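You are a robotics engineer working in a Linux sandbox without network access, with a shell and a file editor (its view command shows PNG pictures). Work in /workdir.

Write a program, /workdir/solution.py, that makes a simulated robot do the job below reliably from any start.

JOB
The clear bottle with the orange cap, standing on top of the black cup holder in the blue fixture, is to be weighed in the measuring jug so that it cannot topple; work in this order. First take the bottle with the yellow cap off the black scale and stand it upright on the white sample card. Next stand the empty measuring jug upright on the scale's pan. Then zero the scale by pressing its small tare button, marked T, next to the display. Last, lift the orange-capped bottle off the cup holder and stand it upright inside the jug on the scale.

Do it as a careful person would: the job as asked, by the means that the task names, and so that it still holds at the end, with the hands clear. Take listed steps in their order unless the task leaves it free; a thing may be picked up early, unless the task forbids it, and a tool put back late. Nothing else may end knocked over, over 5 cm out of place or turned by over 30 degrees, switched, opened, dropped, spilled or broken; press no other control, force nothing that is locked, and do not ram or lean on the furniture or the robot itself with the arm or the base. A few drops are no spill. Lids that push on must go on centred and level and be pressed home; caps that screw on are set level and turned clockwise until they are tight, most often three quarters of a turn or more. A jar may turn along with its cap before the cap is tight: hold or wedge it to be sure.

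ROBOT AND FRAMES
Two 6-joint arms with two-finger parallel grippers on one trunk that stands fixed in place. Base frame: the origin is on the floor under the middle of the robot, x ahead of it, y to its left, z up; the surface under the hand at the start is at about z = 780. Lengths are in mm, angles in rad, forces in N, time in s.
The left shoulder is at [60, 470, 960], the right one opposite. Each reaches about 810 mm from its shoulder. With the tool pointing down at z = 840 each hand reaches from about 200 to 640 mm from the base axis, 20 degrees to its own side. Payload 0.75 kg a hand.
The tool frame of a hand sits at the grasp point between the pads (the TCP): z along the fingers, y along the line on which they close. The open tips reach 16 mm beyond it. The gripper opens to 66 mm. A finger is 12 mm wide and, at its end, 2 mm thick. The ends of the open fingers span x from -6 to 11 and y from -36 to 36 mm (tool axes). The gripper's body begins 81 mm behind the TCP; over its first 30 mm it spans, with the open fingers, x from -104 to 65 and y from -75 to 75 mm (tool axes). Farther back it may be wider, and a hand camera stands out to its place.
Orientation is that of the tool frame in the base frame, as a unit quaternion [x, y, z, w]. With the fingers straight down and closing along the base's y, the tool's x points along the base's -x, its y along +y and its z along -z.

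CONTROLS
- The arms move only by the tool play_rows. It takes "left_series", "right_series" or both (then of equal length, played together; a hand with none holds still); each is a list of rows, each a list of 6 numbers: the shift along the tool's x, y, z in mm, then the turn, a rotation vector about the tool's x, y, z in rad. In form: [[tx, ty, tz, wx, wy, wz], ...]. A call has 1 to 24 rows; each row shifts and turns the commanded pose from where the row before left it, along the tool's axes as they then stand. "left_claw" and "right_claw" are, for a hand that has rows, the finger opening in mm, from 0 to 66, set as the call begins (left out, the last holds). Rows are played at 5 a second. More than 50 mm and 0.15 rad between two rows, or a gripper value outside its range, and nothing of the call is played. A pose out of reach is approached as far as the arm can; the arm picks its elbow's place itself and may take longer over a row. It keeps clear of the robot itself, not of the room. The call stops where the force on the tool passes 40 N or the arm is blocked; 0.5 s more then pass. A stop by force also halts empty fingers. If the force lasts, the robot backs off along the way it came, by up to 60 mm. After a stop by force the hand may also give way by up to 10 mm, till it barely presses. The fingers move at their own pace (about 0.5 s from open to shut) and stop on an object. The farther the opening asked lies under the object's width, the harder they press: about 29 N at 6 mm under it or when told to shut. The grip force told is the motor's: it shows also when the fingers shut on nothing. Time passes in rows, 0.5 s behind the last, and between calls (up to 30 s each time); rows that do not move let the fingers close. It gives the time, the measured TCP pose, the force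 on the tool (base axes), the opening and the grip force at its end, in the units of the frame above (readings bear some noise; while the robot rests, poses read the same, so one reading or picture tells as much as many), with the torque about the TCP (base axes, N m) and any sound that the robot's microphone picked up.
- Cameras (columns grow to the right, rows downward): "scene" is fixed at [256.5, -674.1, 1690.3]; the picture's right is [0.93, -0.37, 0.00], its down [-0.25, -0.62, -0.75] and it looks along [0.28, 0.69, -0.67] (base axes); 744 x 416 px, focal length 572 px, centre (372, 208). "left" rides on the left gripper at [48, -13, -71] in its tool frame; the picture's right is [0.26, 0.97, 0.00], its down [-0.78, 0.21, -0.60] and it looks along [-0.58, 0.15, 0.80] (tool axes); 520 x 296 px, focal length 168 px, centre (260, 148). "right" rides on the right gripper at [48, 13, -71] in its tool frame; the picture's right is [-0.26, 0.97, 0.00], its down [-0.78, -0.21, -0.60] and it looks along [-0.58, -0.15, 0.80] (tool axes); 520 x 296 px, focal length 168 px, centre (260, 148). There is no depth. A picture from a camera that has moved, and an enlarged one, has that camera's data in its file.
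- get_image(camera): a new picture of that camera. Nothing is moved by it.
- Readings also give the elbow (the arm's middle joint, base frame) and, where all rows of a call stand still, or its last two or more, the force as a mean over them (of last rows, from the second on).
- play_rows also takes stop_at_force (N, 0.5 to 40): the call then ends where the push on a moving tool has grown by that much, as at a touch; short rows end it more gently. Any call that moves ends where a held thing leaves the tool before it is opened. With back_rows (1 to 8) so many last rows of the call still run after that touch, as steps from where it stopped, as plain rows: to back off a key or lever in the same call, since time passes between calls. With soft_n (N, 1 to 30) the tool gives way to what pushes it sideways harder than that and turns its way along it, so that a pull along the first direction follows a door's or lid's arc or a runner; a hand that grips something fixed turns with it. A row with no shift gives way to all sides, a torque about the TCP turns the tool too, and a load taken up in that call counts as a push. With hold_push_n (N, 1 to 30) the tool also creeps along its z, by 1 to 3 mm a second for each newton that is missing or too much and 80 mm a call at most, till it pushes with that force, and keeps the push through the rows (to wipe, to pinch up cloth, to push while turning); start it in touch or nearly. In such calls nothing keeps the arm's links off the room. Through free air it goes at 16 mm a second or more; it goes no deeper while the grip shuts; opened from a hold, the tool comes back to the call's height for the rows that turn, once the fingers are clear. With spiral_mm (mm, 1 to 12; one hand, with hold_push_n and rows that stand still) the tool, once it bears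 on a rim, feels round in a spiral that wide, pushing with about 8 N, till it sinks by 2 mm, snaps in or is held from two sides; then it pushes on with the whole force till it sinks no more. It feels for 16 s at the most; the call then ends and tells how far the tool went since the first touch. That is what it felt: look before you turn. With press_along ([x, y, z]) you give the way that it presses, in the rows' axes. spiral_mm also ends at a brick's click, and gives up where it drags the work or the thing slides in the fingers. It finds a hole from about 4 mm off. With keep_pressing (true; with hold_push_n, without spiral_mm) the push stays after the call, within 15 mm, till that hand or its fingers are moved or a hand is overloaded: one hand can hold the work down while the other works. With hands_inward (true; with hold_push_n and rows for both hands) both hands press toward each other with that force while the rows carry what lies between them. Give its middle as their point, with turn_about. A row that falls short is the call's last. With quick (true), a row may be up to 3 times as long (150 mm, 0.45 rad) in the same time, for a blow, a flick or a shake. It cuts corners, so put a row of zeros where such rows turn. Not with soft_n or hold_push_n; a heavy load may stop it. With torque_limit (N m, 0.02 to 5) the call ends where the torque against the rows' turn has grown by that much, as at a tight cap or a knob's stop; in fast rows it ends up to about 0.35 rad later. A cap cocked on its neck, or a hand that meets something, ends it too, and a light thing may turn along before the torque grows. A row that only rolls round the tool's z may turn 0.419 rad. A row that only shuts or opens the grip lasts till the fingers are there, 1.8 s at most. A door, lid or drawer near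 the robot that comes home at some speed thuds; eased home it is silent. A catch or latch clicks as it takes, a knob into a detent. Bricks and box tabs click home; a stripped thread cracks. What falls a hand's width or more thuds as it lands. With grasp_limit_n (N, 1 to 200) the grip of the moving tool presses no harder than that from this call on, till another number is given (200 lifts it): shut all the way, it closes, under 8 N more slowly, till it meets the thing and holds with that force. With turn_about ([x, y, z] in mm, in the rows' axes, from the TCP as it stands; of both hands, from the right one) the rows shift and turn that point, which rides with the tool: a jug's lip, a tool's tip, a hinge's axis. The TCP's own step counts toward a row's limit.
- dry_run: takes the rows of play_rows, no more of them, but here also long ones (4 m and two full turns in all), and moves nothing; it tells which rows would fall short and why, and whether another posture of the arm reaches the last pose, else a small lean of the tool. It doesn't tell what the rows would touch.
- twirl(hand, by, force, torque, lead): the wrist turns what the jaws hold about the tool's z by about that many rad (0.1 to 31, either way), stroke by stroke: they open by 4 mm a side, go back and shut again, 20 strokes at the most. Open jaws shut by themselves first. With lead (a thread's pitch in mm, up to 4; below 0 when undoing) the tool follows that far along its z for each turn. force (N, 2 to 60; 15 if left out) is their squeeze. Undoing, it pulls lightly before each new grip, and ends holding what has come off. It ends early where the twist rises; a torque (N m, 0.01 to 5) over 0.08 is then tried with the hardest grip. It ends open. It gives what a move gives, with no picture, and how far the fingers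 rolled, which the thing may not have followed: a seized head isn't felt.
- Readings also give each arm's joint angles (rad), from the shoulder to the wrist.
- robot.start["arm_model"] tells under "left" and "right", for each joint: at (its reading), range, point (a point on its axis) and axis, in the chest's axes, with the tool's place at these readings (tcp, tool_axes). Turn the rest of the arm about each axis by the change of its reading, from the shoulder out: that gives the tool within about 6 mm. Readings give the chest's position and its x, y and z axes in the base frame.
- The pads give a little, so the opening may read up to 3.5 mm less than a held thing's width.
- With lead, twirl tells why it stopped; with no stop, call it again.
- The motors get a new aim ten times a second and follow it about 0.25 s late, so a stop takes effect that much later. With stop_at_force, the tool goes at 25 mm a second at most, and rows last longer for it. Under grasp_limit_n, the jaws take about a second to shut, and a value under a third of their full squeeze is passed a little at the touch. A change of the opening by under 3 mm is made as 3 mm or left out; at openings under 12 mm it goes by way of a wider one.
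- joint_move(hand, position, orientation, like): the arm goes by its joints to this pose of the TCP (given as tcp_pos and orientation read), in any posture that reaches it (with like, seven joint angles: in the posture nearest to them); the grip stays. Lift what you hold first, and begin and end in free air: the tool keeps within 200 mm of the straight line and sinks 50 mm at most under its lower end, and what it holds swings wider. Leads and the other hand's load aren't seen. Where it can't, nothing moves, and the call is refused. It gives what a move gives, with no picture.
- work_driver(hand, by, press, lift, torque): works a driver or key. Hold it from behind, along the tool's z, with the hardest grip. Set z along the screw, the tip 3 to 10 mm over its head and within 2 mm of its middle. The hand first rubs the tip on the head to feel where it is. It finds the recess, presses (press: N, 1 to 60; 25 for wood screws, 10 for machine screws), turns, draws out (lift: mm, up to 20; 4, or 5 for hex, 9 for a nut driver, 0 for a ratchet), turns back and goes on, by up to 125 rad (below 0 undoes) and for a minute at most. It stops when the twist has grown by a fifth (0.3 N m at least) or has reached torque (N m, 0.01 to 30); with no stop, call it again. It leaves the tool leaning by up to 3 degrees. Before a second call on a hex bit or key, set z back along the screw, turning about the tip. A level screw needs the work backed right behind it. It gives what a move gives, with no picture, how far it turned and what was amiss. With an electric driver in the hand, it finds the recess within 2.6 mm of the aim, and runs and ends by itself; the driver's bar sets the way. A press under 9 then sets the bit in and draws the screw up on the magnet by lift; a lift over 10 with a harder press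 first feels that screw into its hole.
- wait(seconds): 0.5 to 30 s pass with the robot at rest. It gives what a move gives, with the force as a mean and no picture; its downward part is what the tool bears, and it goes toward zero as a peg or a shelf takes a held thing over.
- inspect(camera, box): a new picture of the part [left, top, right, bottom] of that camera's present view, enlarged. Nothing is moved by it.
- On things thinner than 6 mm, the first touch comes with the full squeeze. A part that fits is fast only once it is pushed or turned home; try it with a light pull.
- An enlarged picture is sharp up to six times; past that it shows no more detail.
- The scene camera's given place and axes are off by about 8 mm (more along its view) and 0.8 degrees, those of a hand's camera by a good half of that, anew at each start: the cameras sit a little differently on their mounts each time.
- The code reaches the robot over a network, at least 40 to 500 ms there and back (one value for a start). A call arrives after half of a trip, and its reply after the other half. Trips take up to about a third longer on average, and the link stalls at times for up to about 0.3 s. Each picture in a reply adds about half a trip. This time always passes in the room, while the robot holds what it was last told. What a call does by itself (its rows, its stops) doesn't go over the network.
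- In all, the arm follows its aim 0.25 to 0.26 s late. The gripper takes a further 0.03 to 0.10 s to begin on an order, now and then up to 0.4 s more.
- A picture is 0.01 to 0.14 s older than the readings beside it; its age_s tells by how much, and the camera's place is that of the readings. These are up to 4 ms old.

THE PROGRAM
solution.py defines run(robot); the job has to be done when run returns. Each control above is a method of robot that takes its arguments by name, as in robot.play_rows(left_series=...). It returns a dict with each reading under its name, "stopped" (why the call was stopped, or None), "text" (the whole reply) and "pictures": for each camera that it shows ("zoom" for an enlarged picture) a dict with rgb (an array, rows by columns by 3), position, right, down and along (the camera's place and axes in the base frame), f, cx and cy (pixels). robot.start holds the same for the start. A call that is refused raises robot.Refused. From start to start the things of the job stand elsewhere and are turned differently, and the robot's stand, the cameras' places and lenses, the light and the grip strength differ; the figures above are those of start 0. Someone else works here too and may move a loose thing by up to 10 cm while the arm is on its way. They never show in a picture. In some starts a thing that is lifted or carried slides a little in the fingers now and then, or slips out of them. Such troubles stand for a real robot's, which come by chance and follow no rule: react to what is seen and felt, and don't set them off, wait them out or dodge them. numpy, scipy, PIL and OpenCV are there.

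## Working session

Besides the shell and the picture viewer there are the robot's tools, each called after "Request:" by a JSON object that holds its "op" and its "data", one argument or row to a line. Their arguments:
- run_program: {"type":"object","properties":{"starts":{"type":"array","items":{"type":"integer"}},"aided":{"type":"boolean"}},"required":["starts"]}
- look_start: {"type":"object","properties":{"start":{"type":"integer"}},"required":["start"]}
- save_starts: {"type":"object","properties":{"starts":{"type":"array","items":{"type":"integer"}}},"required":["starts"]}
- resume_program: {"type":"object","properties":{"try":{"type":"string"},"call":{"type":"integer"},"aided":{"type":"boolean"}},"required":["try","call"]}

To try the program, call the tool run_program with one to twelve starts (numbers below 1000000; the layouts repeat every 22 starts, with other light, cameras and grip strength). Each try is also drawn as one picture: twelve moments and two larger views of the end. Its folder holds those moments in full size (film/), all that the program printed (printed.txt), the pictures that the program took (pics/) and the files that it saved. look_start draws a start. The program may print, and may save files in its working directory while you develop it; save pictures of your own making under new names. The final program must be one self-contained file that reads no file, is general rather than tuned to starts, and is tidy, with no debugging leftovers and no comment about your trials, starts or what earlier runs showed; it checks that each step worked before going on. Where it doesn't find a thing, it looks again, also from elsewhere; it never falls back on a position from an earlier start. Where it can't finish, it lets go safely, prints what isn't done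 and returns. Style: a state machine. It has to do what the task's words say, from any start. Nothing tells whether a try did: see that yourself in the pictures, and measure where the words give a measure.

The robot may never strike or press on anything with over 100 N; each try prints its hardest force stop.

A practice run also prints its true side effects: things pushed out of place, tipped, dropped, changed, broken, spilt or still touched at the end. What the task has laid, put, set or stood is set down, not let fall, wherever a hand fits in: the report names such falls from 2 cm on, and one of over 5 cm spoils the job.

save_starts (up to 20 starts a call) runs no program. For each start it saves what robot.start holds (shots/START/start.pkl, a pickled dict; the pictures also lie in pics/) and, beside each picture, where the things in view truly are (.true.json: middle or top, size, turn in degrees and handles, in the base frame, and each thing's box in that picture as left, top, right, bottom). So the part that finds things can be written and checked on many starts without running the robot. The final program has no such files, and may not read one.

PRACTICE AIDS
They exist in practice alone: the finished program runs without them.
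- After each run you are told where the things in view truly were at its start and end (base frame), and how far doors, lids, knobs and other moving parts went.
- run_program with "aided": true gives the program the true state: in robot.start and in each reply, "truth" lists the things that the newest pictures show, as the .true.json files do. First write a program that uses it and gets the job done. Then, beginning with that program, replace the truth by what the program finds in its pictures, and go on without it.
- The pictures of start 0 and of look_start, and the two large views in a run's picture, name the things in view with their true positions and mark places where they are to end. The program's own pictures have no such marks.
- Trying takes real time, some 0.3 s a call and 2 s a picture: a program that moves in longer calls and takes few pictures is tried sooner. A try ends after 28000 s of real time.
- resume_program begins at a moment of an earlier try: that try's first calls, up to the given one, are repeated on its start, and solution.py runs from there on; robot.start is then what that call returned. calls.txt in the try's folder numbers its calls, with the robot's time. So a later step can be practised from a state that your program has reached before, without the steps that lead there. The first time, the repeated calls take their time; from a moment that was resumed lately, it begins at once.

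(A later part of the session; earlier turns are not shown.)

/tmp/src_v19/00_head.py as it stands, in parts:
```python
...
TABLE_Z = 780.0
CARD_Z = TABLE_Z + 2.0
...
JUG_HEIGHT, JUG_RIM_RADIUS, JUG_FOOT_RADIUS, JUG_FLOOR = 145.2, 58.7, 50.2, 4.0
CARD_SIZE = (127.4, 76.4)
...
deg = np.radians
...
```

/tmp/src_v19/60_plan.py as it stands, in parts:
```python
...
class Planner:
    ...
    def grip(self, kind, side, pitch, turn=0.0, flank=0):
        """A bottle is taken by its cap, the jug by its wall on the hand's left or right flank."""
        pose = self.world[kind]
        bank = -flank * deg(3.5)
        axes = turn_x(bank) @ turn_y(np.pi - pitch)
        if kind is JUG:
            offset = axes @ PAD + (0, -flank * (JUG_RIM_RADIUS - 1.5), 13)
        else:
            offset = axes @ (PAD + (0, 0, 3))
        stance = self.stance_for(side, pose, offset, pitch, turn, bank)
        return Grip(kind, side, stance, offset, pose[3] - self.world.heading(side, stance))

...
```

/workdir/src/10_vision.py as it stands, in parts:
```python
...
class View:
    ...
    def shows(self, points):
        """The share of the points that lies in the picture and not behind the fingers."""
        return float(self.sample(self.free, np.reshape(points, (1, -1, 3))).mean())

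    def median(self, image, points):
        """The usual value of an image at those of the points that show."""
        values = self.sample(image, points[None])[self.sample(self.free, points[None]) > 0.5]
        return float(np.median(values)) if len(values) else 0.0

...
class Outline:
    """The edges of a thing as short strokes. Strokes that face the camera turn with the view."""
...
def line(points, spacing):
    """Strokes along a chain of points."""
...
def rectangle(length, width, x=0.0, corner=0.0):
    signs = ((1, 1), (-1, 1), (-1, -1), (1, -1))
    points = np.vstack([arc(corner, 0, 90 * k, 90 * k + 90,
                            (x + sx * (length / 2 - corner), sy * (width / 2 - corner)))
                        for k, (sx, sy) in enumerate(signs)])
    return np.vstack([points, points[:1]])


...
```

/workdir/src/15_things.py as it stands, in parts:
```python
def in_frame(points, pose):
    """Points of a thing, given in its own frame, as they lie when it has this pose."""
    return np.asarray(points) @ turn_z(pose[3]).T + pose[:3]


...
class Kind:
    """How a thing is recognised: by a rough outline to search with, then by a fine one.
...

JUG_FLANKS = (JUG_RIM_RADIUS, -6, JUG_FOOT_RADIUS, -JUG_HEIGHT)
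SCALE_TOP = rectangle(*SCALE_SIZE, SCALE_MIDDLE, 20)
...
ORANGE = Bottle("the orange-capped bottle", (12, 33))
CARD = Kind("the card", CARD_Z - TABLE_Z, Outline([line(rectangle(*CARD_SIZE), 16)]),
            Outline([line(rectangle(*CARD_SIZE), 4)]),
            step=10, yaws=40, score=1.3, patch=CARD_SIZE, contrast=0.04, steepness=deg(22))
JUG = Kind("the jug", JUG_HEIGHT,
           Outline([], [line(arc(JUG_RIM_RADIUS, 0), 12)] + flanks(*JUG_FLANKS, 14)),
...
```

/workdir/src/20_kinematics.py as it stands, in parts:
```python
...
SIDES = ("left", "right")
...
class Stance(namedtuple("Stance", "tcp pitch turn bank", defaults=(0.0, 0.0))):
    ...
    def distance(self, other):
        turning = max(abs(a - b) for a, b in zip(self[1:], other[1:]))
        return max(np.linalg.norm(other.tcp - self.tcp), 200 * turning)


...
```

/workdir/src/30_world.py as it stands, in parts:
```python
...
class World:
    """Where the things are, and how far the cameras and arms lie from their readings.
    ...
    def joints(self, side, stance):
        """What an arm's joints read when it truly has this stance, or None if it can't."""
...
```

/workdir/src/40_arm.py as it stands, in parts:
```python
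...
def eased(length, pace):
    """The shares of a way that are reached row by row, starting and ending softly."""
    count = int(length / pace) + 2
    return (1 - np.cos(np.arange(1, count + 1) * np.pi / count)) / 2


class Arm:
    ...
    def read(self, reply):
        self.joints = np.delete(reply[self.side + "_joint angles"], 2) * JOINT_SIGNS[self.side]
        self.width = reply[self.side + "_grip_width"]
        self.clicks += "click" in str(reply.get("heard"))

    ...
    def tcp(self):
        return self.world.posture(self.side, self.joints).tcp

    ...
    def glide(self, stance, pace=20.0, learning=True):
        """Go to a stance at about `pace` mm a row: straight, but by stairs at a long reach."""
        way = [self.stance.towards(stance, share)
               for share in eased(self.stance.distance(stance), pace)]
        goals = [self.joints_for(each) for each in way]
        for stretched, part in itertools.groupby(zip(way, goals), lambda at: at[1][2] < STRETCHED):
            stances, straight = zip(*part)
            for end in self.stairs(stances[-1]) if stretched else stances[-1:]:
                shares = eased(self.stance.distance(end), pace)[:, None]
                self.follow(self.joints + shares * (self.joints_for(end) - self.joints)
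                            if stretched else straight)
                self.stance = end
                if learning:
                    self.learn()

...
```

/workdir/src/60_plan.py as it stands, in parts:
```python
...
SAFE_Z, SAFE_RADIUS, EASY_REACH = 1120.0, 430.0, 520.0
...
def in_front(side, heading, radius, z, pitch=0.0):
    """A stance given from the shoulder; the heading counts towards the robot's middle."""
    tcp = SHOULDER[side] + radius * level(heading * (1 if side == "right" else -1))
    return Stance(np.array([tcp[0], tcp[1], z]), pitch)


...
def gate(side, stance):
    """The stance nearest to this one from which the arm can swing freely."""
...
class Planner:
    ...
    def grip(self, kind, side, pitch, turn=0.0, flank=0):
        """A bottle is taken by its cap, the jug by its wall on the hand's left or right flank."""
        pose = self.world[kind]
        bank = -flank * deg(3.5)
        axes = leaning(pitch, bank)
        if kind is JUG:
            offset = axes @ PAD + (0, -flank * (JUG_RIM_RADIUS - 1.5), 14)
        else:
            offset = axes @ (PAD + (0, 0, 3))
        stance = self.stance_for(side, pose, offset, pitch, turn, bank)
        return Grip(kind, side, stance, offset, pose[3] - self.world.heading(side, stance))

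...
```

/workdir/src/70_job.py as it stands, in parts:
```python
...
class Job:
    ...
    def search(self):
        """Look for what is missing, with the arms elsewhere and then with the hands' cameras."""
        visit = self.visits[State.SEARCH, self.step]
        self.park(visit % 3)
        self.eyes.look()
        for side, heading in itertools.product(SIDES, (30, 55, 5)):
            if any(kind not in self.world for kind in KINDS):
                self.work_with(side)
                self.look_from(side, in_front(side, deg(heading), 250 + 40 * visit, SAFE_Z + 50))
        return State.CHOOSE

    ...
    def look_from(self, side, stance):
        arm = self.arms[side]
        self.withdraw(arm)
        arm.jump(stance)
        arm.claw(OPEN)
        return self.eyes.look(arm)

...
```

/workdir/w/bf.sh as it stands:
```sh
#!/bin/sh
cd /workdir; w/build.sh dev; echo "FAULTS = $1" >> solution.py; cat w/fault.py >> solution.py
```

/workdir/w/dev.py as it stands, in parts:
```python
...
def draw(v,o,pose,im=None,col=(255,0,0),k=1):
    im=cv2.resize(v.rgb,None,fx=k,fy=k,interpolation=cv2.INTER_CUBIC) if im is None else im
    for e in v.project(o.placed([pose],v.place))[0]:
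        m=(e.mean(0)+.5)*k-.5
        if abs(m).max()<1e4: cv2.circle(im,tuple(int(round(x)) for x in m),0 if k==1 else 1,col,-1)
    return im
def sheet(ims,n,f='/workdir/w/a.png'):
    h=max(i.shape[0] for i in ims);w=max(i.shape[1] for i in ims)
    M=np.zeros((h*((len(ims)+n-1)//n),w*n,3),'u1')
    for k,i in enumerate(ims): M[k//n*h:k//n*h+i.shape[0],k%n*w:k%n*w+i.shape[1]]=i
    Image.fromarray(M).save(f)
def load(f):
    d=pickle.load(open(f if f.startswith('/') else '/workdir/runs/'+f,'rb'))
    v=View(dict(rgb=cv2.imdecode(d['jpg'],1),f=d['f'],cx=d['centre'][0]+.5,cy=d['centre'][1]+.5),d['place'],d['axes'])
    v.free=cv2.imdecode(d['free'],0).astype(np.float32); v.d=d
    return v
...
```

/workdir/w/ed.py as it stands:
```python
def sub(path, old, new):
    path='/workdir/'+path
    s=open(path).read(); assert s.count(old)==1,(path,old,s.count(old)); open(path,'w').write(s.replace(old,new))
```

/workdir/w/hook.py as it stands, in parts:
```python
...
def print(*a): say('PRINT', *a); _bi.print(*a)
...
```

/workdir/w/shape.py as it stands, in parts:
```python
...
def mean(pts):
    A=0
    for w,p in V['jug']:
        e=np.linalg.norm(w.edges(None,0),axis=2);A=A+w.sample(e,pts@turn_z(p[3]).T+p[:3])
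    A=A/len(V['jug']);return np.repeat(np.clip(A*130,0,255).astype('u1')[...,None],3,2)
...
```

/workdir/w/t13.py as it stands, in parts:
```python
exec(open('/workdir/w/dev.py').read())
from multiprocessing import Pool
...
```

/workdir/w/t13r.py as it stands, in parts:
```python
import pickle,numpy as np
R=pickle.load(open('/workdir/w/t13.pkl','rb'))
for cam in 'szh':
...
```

```bash
cd /workdir; cat w/hook.py; cat w/dev.py; ls runs
```

```text
# DEV HOOK
import pickle as _pk, time as _time, traceback as _tb, builtins as _bi
np.set_printoptions(precision=1, suppress=True, linewidth=220)
_S = dict(t=0, truth={}, n=0, pic=0)
def say(*a): open('log.txt', 'a').write(' '.join(str(x) for x in a) + '\n')
def print(*a): say('PRINT', *a); _bi.print(*a)
_N = {YELLOW: 'Y', ORANGE: 'O', JUG: 'J', CARD: 'C', SCALE: 'S'}
_TN = {'spare bottle with the yellow cap': 'Y', 'plastic bottle': 'O', 'measuring jug': 'J', 'test card': 'C', 'bench scale pan': 'S'}
class _Proxy:
    def __init__(s, r): s.r = r; s.start = r.start; s.Refused = r.Refused
    def __getattr__(s, n):
        def f(**k):
            _S['n'] += 1
            o = getattr(s.r, n)(**k)
            _S['t'] = o.get('time', _S['t'])
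            if o.get('stopped') or any('out of reach' in x for x in o): say('  STOPPED', n, o.get('stopped'), [(x, o[x]) for x in o if 'out of reach' in x], [(o[h + '_joint angles'], o[h + '_force'], o[h + '_grip_width']) for h in SIDES if h == k.get('hand') or h + '_series' in k])
            for h in SIDES:
                if h == k.get('hand') or h + '_series' in k: _S['F'] = max(_S.get('F', 0), np.linalg.norm(o[h + '_force']))
            for x in o:
                if 'sound' in x or 'hear' in x: say('  SOUND', _S['t'], x, o[x])
            for t in o.get('truth', []):
                if t['name'] in _TN and (t['name'] != 'test card' or 'top' in t):
                    k = _TN[t['name']]; v = np.r_[t.get('centre', t.get('top')), t.get('yaw', 0), t.get('tilt', 0), t.get('foot_top_z', [0])[0]]
                    if k not in _S['truth'] or abs(v - _S['truth'][k]).max() > 1.5:
                        _S['truth'][k] = v; say('      truth', k, v.tolist(), {a: b for a, b in t.items() if a not in ('name', 'centre', 'top', 'yaw', 'tilt', 'foot_top_z', 'size', 'box', 'handles')} or '')
            j = _S.get('job')
            if j and j.holding and 'truth' in o and j.grip.side + '_joint angles' in o:
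                h = j.grip.side; k = _N[j.grip.kind]
                P = j.world.posture(h, np.delete(o[h + '_joint angles'], 2) * JOINT_SIGNS[h])
                for t in o['truth']:
                    if _TN.get(t['name']) == k:
                        hd = np.arctan2(-P.axes[0, 1], P.axes[1, 1])
                        v = np.r_[(t['centre'] - P.tcp) @ turn_z(hd), t.get('tilt', 0), o[h + '_grip_width']]
                        if _S.get('ih') is None or abs(v - _S['ih']).max() > 2.5:
                            _S['ih'] = v; say('      inhand', k, v.round().astype(int).tolist(), 'tcp', P.tcp.round().tolist(), 't', _S['t'], 'c', _S['n'], 'gf', o[h + '_grasp_force'])
            elif j and not j.holding: _S['ih'] = None
            return o
        return f
def _wrap(cls, name, after=None, before=None):
    old = getattr(cls, name)
    def new(s, *a, **k):
        if before: before(s, *a, **k)
        r = old(s, *a, **k)
        if after: after(s, r, *a, **k)
        return r
    new.__name__ = name; setattr(cls, name, new)
_wrap(Job, '__init__', after=lambda s, r, *a: _S.update(job=s))
def _st(s): return f'{s.tcp.round().tolist()} p{np.degrees(s.pitch):.0f} t{np.degrees(s.turn):.0f}'
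for _n in ('survey', 'calibrate', 'search', 'approach', 'pick_up', 'lift', 'carry', 'put_down', 'aim', 'tare', 'review', 'recover', 'give_up', 'put_back'):
    _wrap(Job, _n, before=lambda s, n=_n: say(f'== {n} {_N.get(s.step and s.step.kind, "-")} t={_S["t"]:.0f} call={_S["n"]} cpu={_time.process_time():.0f}', 'stopover' if s.stopover is not None else ''))
_wrap(Job, 'release', before=lambda s, *a: say(f' - release t={_S["t"]:.0f} call={_S["n"]}'))
_wrap(Arm, 'glide', after=lambda s, r, st, *a, **k: say('   glide', s.side[0], _st(st), 'miss', s.miss(), 'w', s.width, 'c', _S['n'], 'q3', round(s.joints[2], 2), 'F', round(_S.pop('F', 0))))
_wrap(Arm, 'touch_down', after=lambda s, r, *a, **k: say('   touch', s.side[0], _st(s.stance), 'miss', s.miss(), 'w', s.width, 'c', _S['n'], 'F', round(_S.pop('F', 0))))
_wrap(Arm, 'jump', after=lambda s, r, st: say('   jump', s.side[0], _st(st), 'miss', s.miss()))
_wrap(Arm, 'claw', after=lambda s, r, o: say('   claw', o, s.width, 'miss', s.miss()))
_wrap(Arm, 'relax', after=lambda s, r: say('   relax', _st(s.stance), 'miss', s.miss()))
_wrap(World, 'put', after=lambda s, r, k, p: say('    put', _N[k], p * [1, 1, 1, 57.3]))
def _best(s, r, view, fits):
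    top = sorted(fits, key=lambda f: -f[1])[:1]
    if top: _S.setdefault('b', []).append(f'{_N[s]}{"h" if view.size[0] < 600 else "z" if view.f > 620 else "s"}{"+" if r is not None else "-"}{top[0][1]:.2f}/{s.shown(view, top[0][0]):.1f}')
_wrap(Kind, 'best', after=_best)
def _look(s, r, arm=None, kinds=None):
    w = s.world
    m = w.misfits(np.r_[w.errors / DOUBT, w.spots.ravel()])[:3 * len(w.sightings)].reshape(-1, 3)
    names = {v: _N[k] for k, v in w.spot_of.items()}
    say('  look', arm and arm.side, 'c', _S['n'], 'seen', ''.join(_N[k] for k in KINDS if k in r), ' '.join(_S.pop('b', [])))
    say('    new', ' '.join(f'{g.camera.name[0]}{names.get(g.spot, "?")}{x.round(1).tolist()}' for g, x in list(zip(w.sightings, m))[_S.get('ns', 0):]), 'rms', m.std(0).round(2).tolist())
    _S['ns'] = len(w.sightings)
    say('    at', ' '.join(f'{_N[k]}{(w[k] * [1, 1, 1, 57.3]).round().astype(int).tolist()}' for k in KINDS if k in w))
    if arm: e = w.errors[ERRORS_OF[arm.side]]; say('    err', e[:3], np.degrees(e[3:]), 'mount', s.mount_shift.get(arm.side), round(s.mount_score[arm.side], 2))
    _pk.dump((w.errors, w.spots, w.heights, [(tuple(g.camera), *g[1:]) for g in w.sightings]), open('world.pkl', 'wb'))
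_wrap(Eyes, 'look', after=_look)
def _take(s, r, arm=None, box=None):
    v = r[1]
    _pk.dump(dict(jpg=cv2.imencode('.png', v.rgb)[1], free=cv2.imencode('.png', v.free.astype('u1'))[1], f=v.f, centre=v.centre, place=v.place, axes=v.axes, things={_N[k]: s.world[k] for k in KINDS if k in s.world}, truth=dict(_S['truth']), exp=_S.get('exp') if _S['job'].holding else None), open(f'v{_S["n"]:03d}_{r[0].name}{"_z" if box else ""}.pkl', 'wb'))
_wrap(Eyes, 'take', after=_take)
_ink = reads_zero
def reads_zero(ink):
    cv2.imwrite(f'ink{_S["n"]:03d}.png', ink.astype('u1') * 255); r = _ink(ink); say('  zero?', r); return r
_run = run
def run(robot):
    try: _run(_Proxy(robot))
    except Exception: print(_tb.format_exc())
    say('end t', _S['t'], 'calls', _S['n'], 'cpu', _time.process_time())
import glob,pickle,json,sys,time
for f in sorted(glob.glob('/workdir/src/*.py')): exec(compile(open(f).read(),f,'exec'))
from PIL import Image
np.set_printoptions(precision=1,suppress=True,linewidth=200)
def raw(p): return View(p,np.array(p['position']),np.c_[p['right'],p['down'],p['along']])
def shot(i):
    s=pickle.load(open(f'/workdir/shots/{i}/start.pkl','rb'))
    T={}
    for c in ('left','right','scene'):
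        for t in json.load(open(f'/workdir/shots/{i}/pics/000_{c}.true.json'))['things']: T[t['name']]=t
    return s,poses(T)
def poses(T):
    J=T['measuring jug'];a=deg(J['yaw']);P=T['bench scale pan'];b=deg(P['yaw']+90);C=T['test card']
    return dict(jug=np.r_[(np.array(J['centre'])-14.5*level(a))[:2],J['foot_top_z'][0]+JUG_HEIGHT,a],scale=np.r_[np.array(P['top'])-104*level(b),b],card=np.r_[C['top'],deg(C['yaw'])],
      yellow=np.r_[T['spare bottle with the yellow cap']['centre'][:2],T['spare bottle with the yellow cap']['foot_top_z'][0]+CAP_ABOVE_FOOT,0],orange=np.r_[T['plastic bottle']['centre'][:2],T['plastic bottle']['foot_top_z'][0]+CAP_ABOVE_FOOT,0])
def draw(v,o,pose,im=None,col=(255,0,0),k=1):
    im=cv2.resize(v.rgb,None,fx=k,fy=k,interpolation=cv2.INTER_CUBIC) if im is None else im
    for e in v.project(o.placed([pose],v.place))[0]:
        m=(e.mean(0)+.5)*k-.5
        if abs(m).max()<1e4: cv2.circle(im,tuple(int(round(x)) for x in m),0 if k==1 else 1,col,-1)
    return im
def sheet(ims,n,f='/workdir/w/a.png'):
    h=max(i.shape[0] for i in ims);w=max(i.shape[1] for i in ims)
    M=np.zeros((h*((len(ims)+n-1)//n),w*n,3),'u1')
    for k,i in enumerate(ims): M[k//n*h:k//n*h+i.shape[0],k%n*w:k%n*w+i.shape[1]]=i
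    Image.fromarray(M).save(f)
def load(f):
    d=pickle.load(open(f if f.startswith('/') else '/workdir/runs/'+f,'rb'))
    v=View(dict(rgb=cv2.imdecode(d['jpg'],1),f=d['f'],cx=d['centre'][0]+.5,cy=d['centre'][1]+.5),d['place'],d['axes'])
    v.free=cv2.imdecode(d['free'],0).astype(np.float32); v.d=d
    return v
def crop(im,c,h,w,k=1):
    im=np.pad(im,((h*k,h*k),(w*k,w*k),(0,0)));x,y=(np.clip(c,0,520)*k).astype(int)
    return im[y+h*k//2:y+h*k*3//2,x+w*k//2:x+w*k*3//2]
003_start23
004_start23
004_start3
005_start12
005_start19
005_start23
005_start3
005_start6
005_start9
006_start23
006_start3
007_start0
007_start13
007_start7
007_start8
010_start0
011_start1
011_start10
011_start11
011_start2
011_start4
011_start5
012_start10
012_start14
012_start15
012_start17
012_start2
012_start20
012_start21
012_start5
013_start21
014_start17
015_start17
015_start20
015_start21
016_start17
017_start100
017_start101
017_start102
017_start103
017_start104
017_start105
017_start106
017_start107
017_start108
017_start109
017_start112
017_start115
018_start107
018_start120
018_start121
018_start122
018_start123
018_start124
018_start125
018_start126
018_start127
018_start128
018_start129
018_start130
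019_start126
019_start129
019_start130
019_start131
019_start132
019_start133
019_start134
019_start135
019_start137
019_start139
019_start140
019_start142
020_start143
020_start144
020_start145
020_start146
020_start147
020_start148
020_start149
020_start150
020_start151
020_start152
020_start153
020_start154
021_start164
022_start155
022_start156
022_start157
022_start158
022_start159
022_start160
022_start161
022_start162
022_start163
022_start165
022_start166
```

```bash
cd /workdir; cat > w/t14.py <<'EOF'
exec(open('/workdir/w/dev.py').read())
R=pickle.load(open('/workdir/w/t13.pkl','rb'))
B={}
for x in R:
    if x[1]=='h' and not x[2] and (x[0] not in B or x[4]>B[x[0]][4]): B[x[0]]=x
ims=[]
for x in sorted(B.values(),key=lambda x:-x[5][0])[:16]:
    v=load(x[0]); im=draw(v,CARD.fine,x[6]); cv2.putText(im,f'{x[4]:.2f} {x[5].round(2).tolist()}',(5,20),0,.6,(255,0,0),2); ims.append(cv2.resize(im,None,fx=.7,fy=.7,interpolation=cv2.INTER_AREA)); print(x[0],round(x[4],2),x[5].round(2).tolist(),x[6].round().tolist(),v.d['truth']['C'][:4])
sheet(ims,4)
EOF
python3 w/t14.py
```

```text
019_start132/v027_right.pkl 1.5 [0.31, 0.34, 0.36, 0.37] [604.0, 204.0, 766.0, 4.0] [ 629.  194.  782. -140.]
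019_start137/v009_left.pkl 1.56 [0.29, 0.3, 0.32, 0.36] [698.0, 206.0, 733.0, 1.0] [ 702.  168.  782. -136.]
019_start137/v013_left.pkl 1.67 [0.24, 0.25, 0.27, 0.32] [696.0, 205.0, 839.0, 4.0] [ 702.  168.  782. -136.]
020_start154/v028_right.pkl 1.39 [0.23, 0.31, 0.31, 0.62] [603.0, 207.0, 774.0, 1.0] [ 629.  194.  782. -140.]
019_start135/v014_left.pkl 1.67 [0.2, 0.22, 0.23, 0.23] [629.0, 234.0, 725.0, 4.0] [653. 239. 782.  48.]
017_start101/v035_right.pkl 1.43 [0.16, 0.18, 0.18, 0.19] [677.0, 303.0, 801.0, 5.0] [ 703.  304.  782. -103.]
018_start125/v028_right.pkl 1.58 [0.16, 0.25, 0.33, 0.34] [687.0, 251.0, 827.0, 5.0] [665. 262. 782. 111.]
018_start107/v009_left.pkl 0.83 [0.03, 0.54, 0.79, 9.0] [741.0, 597.0, 755.0, 0.0] [554.  42. 782. -27.]
019_start142/v024_right.pkl 1.31 [0.03, 0.04, 0.12, 0.79] [580.0, -217.0, 775.0, 1.0] [608.  44. 782.  77.]
020_start151/v023_left.pkl 1.37 [0.03, 0.27, 0.46, 0.71] [805.0, 568.0, 755.0, 4.0] [554.  42. 782. -27.]
017_start115/v009_left.pkl 1.83 [0.03, 0.31, 0.35, 0.37] [723.0, 165.0, 686.0, 4.0] [ 702.  168.  782. -136.]
020_start153/v013_left.pkl 1.28 [0.01, 0.2, 0.22, 0.22] [614.0, 164.0, 811.0, 3.0] [ 569.  169.  782. -165.]
017_start112/v017_left.pkl 1.35 [-0.01, -0.0, 0.74, 1.02] [258.0, -283.0, 723.0, 5.0] [586. 161. 782. -14.]
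018_start128/v027_left.pkl 1.34 [-0.02, -0.0, 0.71, 0.75] [913.0, -382.0, 743.0, 6.0] [582. 239. 782.  -8.]
020_start152/v025_right.pkl 0.82 [-0.04, -0.01, 0.14, 9.0] [696.0, -112.0, 739.0, 4.0] [657. 111. 782. -11.]
020_start143/v009_left.pkl 1.32 [-0.19, -0.0, 0.27, 0.31] [749.0, 242.0, 755.0, 5.0] [652. 302. 782. -58.]
```

View /workdir/w/a.png

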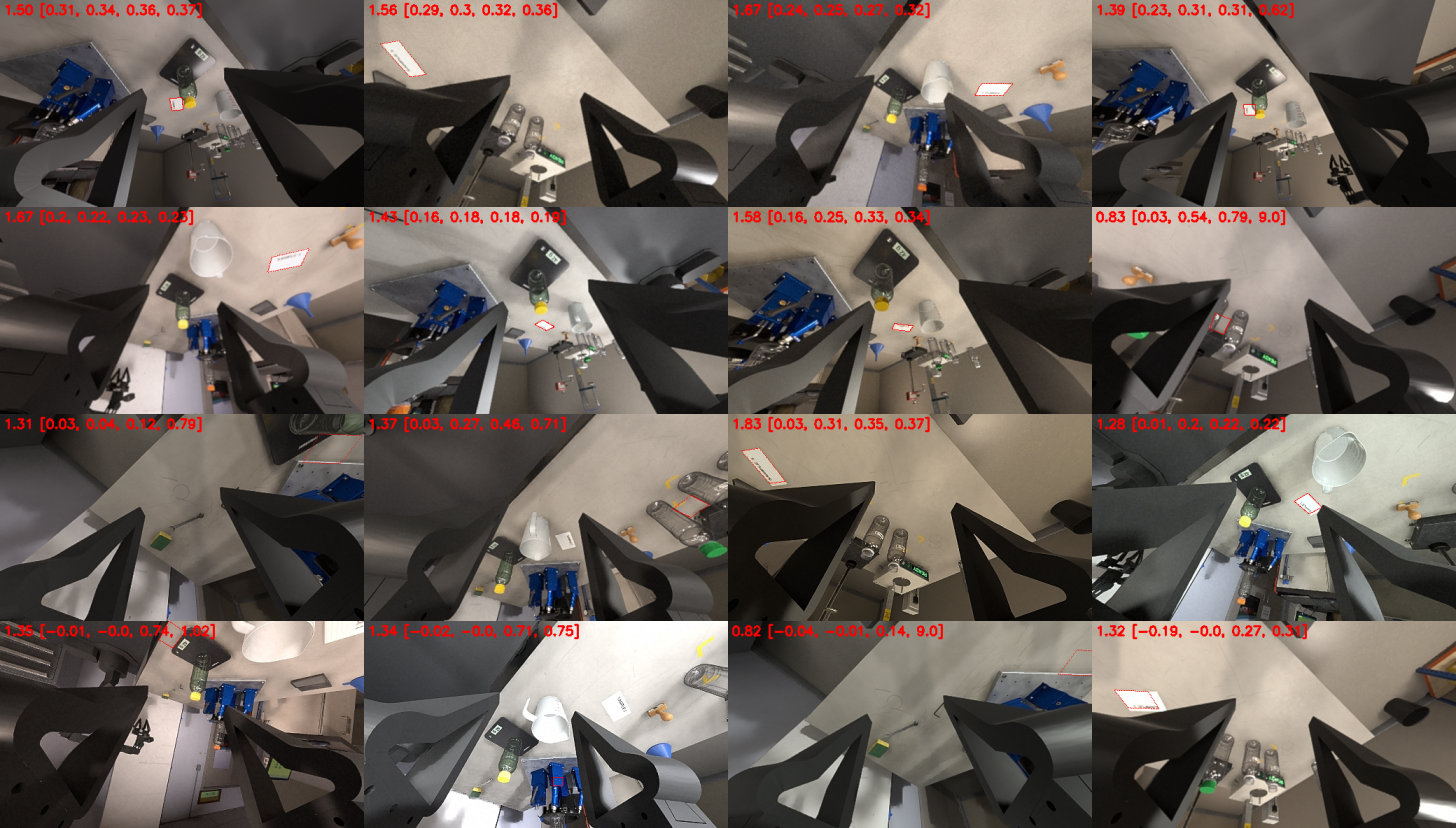

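```bash
cd /workdir; cp -r src /tmp/src_v20; python3 - <<'EOF'
exec(open('/workdir/w/ed.py').read())
sub('src/15_things.py','''JUG_FLANKS = (JUG_RIM_RADIUS''','''class Card(Kind):
    """The card must be brighter than what lies beyond it on every side that shows."""

    def __init__(self, name):
        rough, fine = (Outline([line(rectangle(*CARD_SIZE), spacing)]) for spacing in (16, 4))
        super().__init__(name, CARD_Z - TABLE_Z, rough, fine, step=10, yaws=40, score=1.3,
                         patch=CARD_SIZE, contrast=0.05, steepness=deg(22))

    def stands_out(self, view, pose):
        tones = view.tones().mean(2)
        for quarter, (depth, width) in enumerate([CARD_SIZE, CARD_SIZE[::-1]] * 2):
            edge = np.linspace((depth / 2, -0.4 * width, 0), (depth / 2, 0.4 * width, 0), 21)
            inner, outer = (in_frame(edge + (by, 0, 0), pose + (0, 0, 0, quarter * np.pi / 2))
                            for by in (-7, 7))
            if (min(view.shows(inner), view.shows(outer)) > 0.3
                    and view.median(tones, inner) - view.median(tones, outer) < self.contrast):
                return False
        return super().stands_out(view, pose)


JUG_FLANKS = (JUG_RIM_RADIUS''')
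sub('src/15_things.py','''CARD = Kind("the card", CARD_Z - TABLE_Z, Outline([line(rectangle(*CARD_SIZE), 16)]),
            Outline([line(rectangle(*CARD_SIZE), 4)]),
            step=10, yaws=40, score=1.3, patch=CARD_SIZE, contrast=0.04, steepness=deg(22))
''','''CARD = Card("the card")
''')
sub('src/70_job.py','''                self.look_from(side, in_front(side, deg(heading), 250 + 40 * visit, SAFE_Z + 50))
''','''                lookout = in_front(side, deg(heading), 250 + 50 * (visit // 2), SAFE_Z,
                                   deg(30) * (visit % 2))
                self.look_from(side, gate(side, lookout))
''')
sub('src/60_plan.py','(JUG_RIM_RADIUS - 1.5), 14)','(JUG_RIM_RADIUS - 1.5), 13)')
EOF
cat > w/t15.py <<'EOF'
exec(open('/workdir/w/dev.py').read())
w=World()
for side in SIDES:
  for visit in range(1,5):
    for h in (30,55,5):
        s=gate(side,in_front(side,deg(h),250+50*(visit//2),SAFE_Z,deg(30)*(visit%2)))
        print(side,visit,h,s.tcp.round(),w.joints(side,s), gate(side,s).distance(s))
  break
EOF
python3 w/t15.py
```

```text
left 1 30 [ 333.  313. 1120.] [-0.5 -0.5  1.9  0.   1.2 -0. ] 0.0
left 1 55 [ 241.  212. 1120.] [-1.  -0.5  1.9  0.   1.2  0. ] 0.0
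left 1 5 [ 374.  443. 1120.] [-0.1 -0.5  1.9  0.   1.2 -0. ] 0.0
left 2 30 [ 320.  320. 1120.] [-0.5 -0.2  1.6  0.   1.8  0. ] 0.0
left 2 55 [ 232.  224. 1120.] [-1.  -0.2  1.6  0.   1.8  0. ] 0.0
left 2 5 [ 359.  444. 1120.] [-0.1 -0.2  1.6  0.   1.8  0. ] 0.0
left 3 30 [ 333.  313. 1120.] [-0.5 -0.5  1.9  0.   1.2 -0. ] 0.0
left 3 55 [ 241.  212. 1120.] [-1.  -0.5  1.9  0.   1.2  0. ] 0.0
left 3 5 [ 374.  443. 1120.] [-0.1 -0.5  1.9  0.   1.2  0. ] 0.0
left 4 30 [ 363.  295. 1120.] [-0.5 -0.   1.4  0.   1.8  0. ] 0.0
left 4 55 [ 261.  183. 1120.] [-1.  -0.   1.4  0.   1.8 -0. ] 0.0
left 4 5 [ 409.  439. 1120.] [-0.1 -0.   1.4  0.   1.8  0. ] 0.0
```

```bash
cd /workdir; python3 - <<'EOF'
exec(open('/workdir/w/ed.py').read())
sub('src/70_job.py','''                lookout = in_front(side, deg(heading), 250 + 50 * (visit // 2), SAFE_Z,
                                   deg(30) * (visit % 2))
                self.look_from(side, gate(side, lookout))
''','''                out = in_front(side, deg(heading), 250 + 40 * visit, SAFE_Z, deg(visit % 2 * 30))
                self.look_from(side, gate(side, out))
''')
sub('src/40_arm.py','''               for share in eased(self.stance.distance(stance), pace)]
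        goals =''','''               for share in eased(self.stance.distance(stance), pace)]
        while len(way) > 1 and self.world.joints(self.side, way[0]) is None:
            del way[0]
        goals =''')
EOF
w/bf.sh "{158:'blindC',167:'blindC',168:'blindS',169:'blindO',170:'blindC',171:'blindS',172:'blindO'}"
```

```text
1771 solution.py
```

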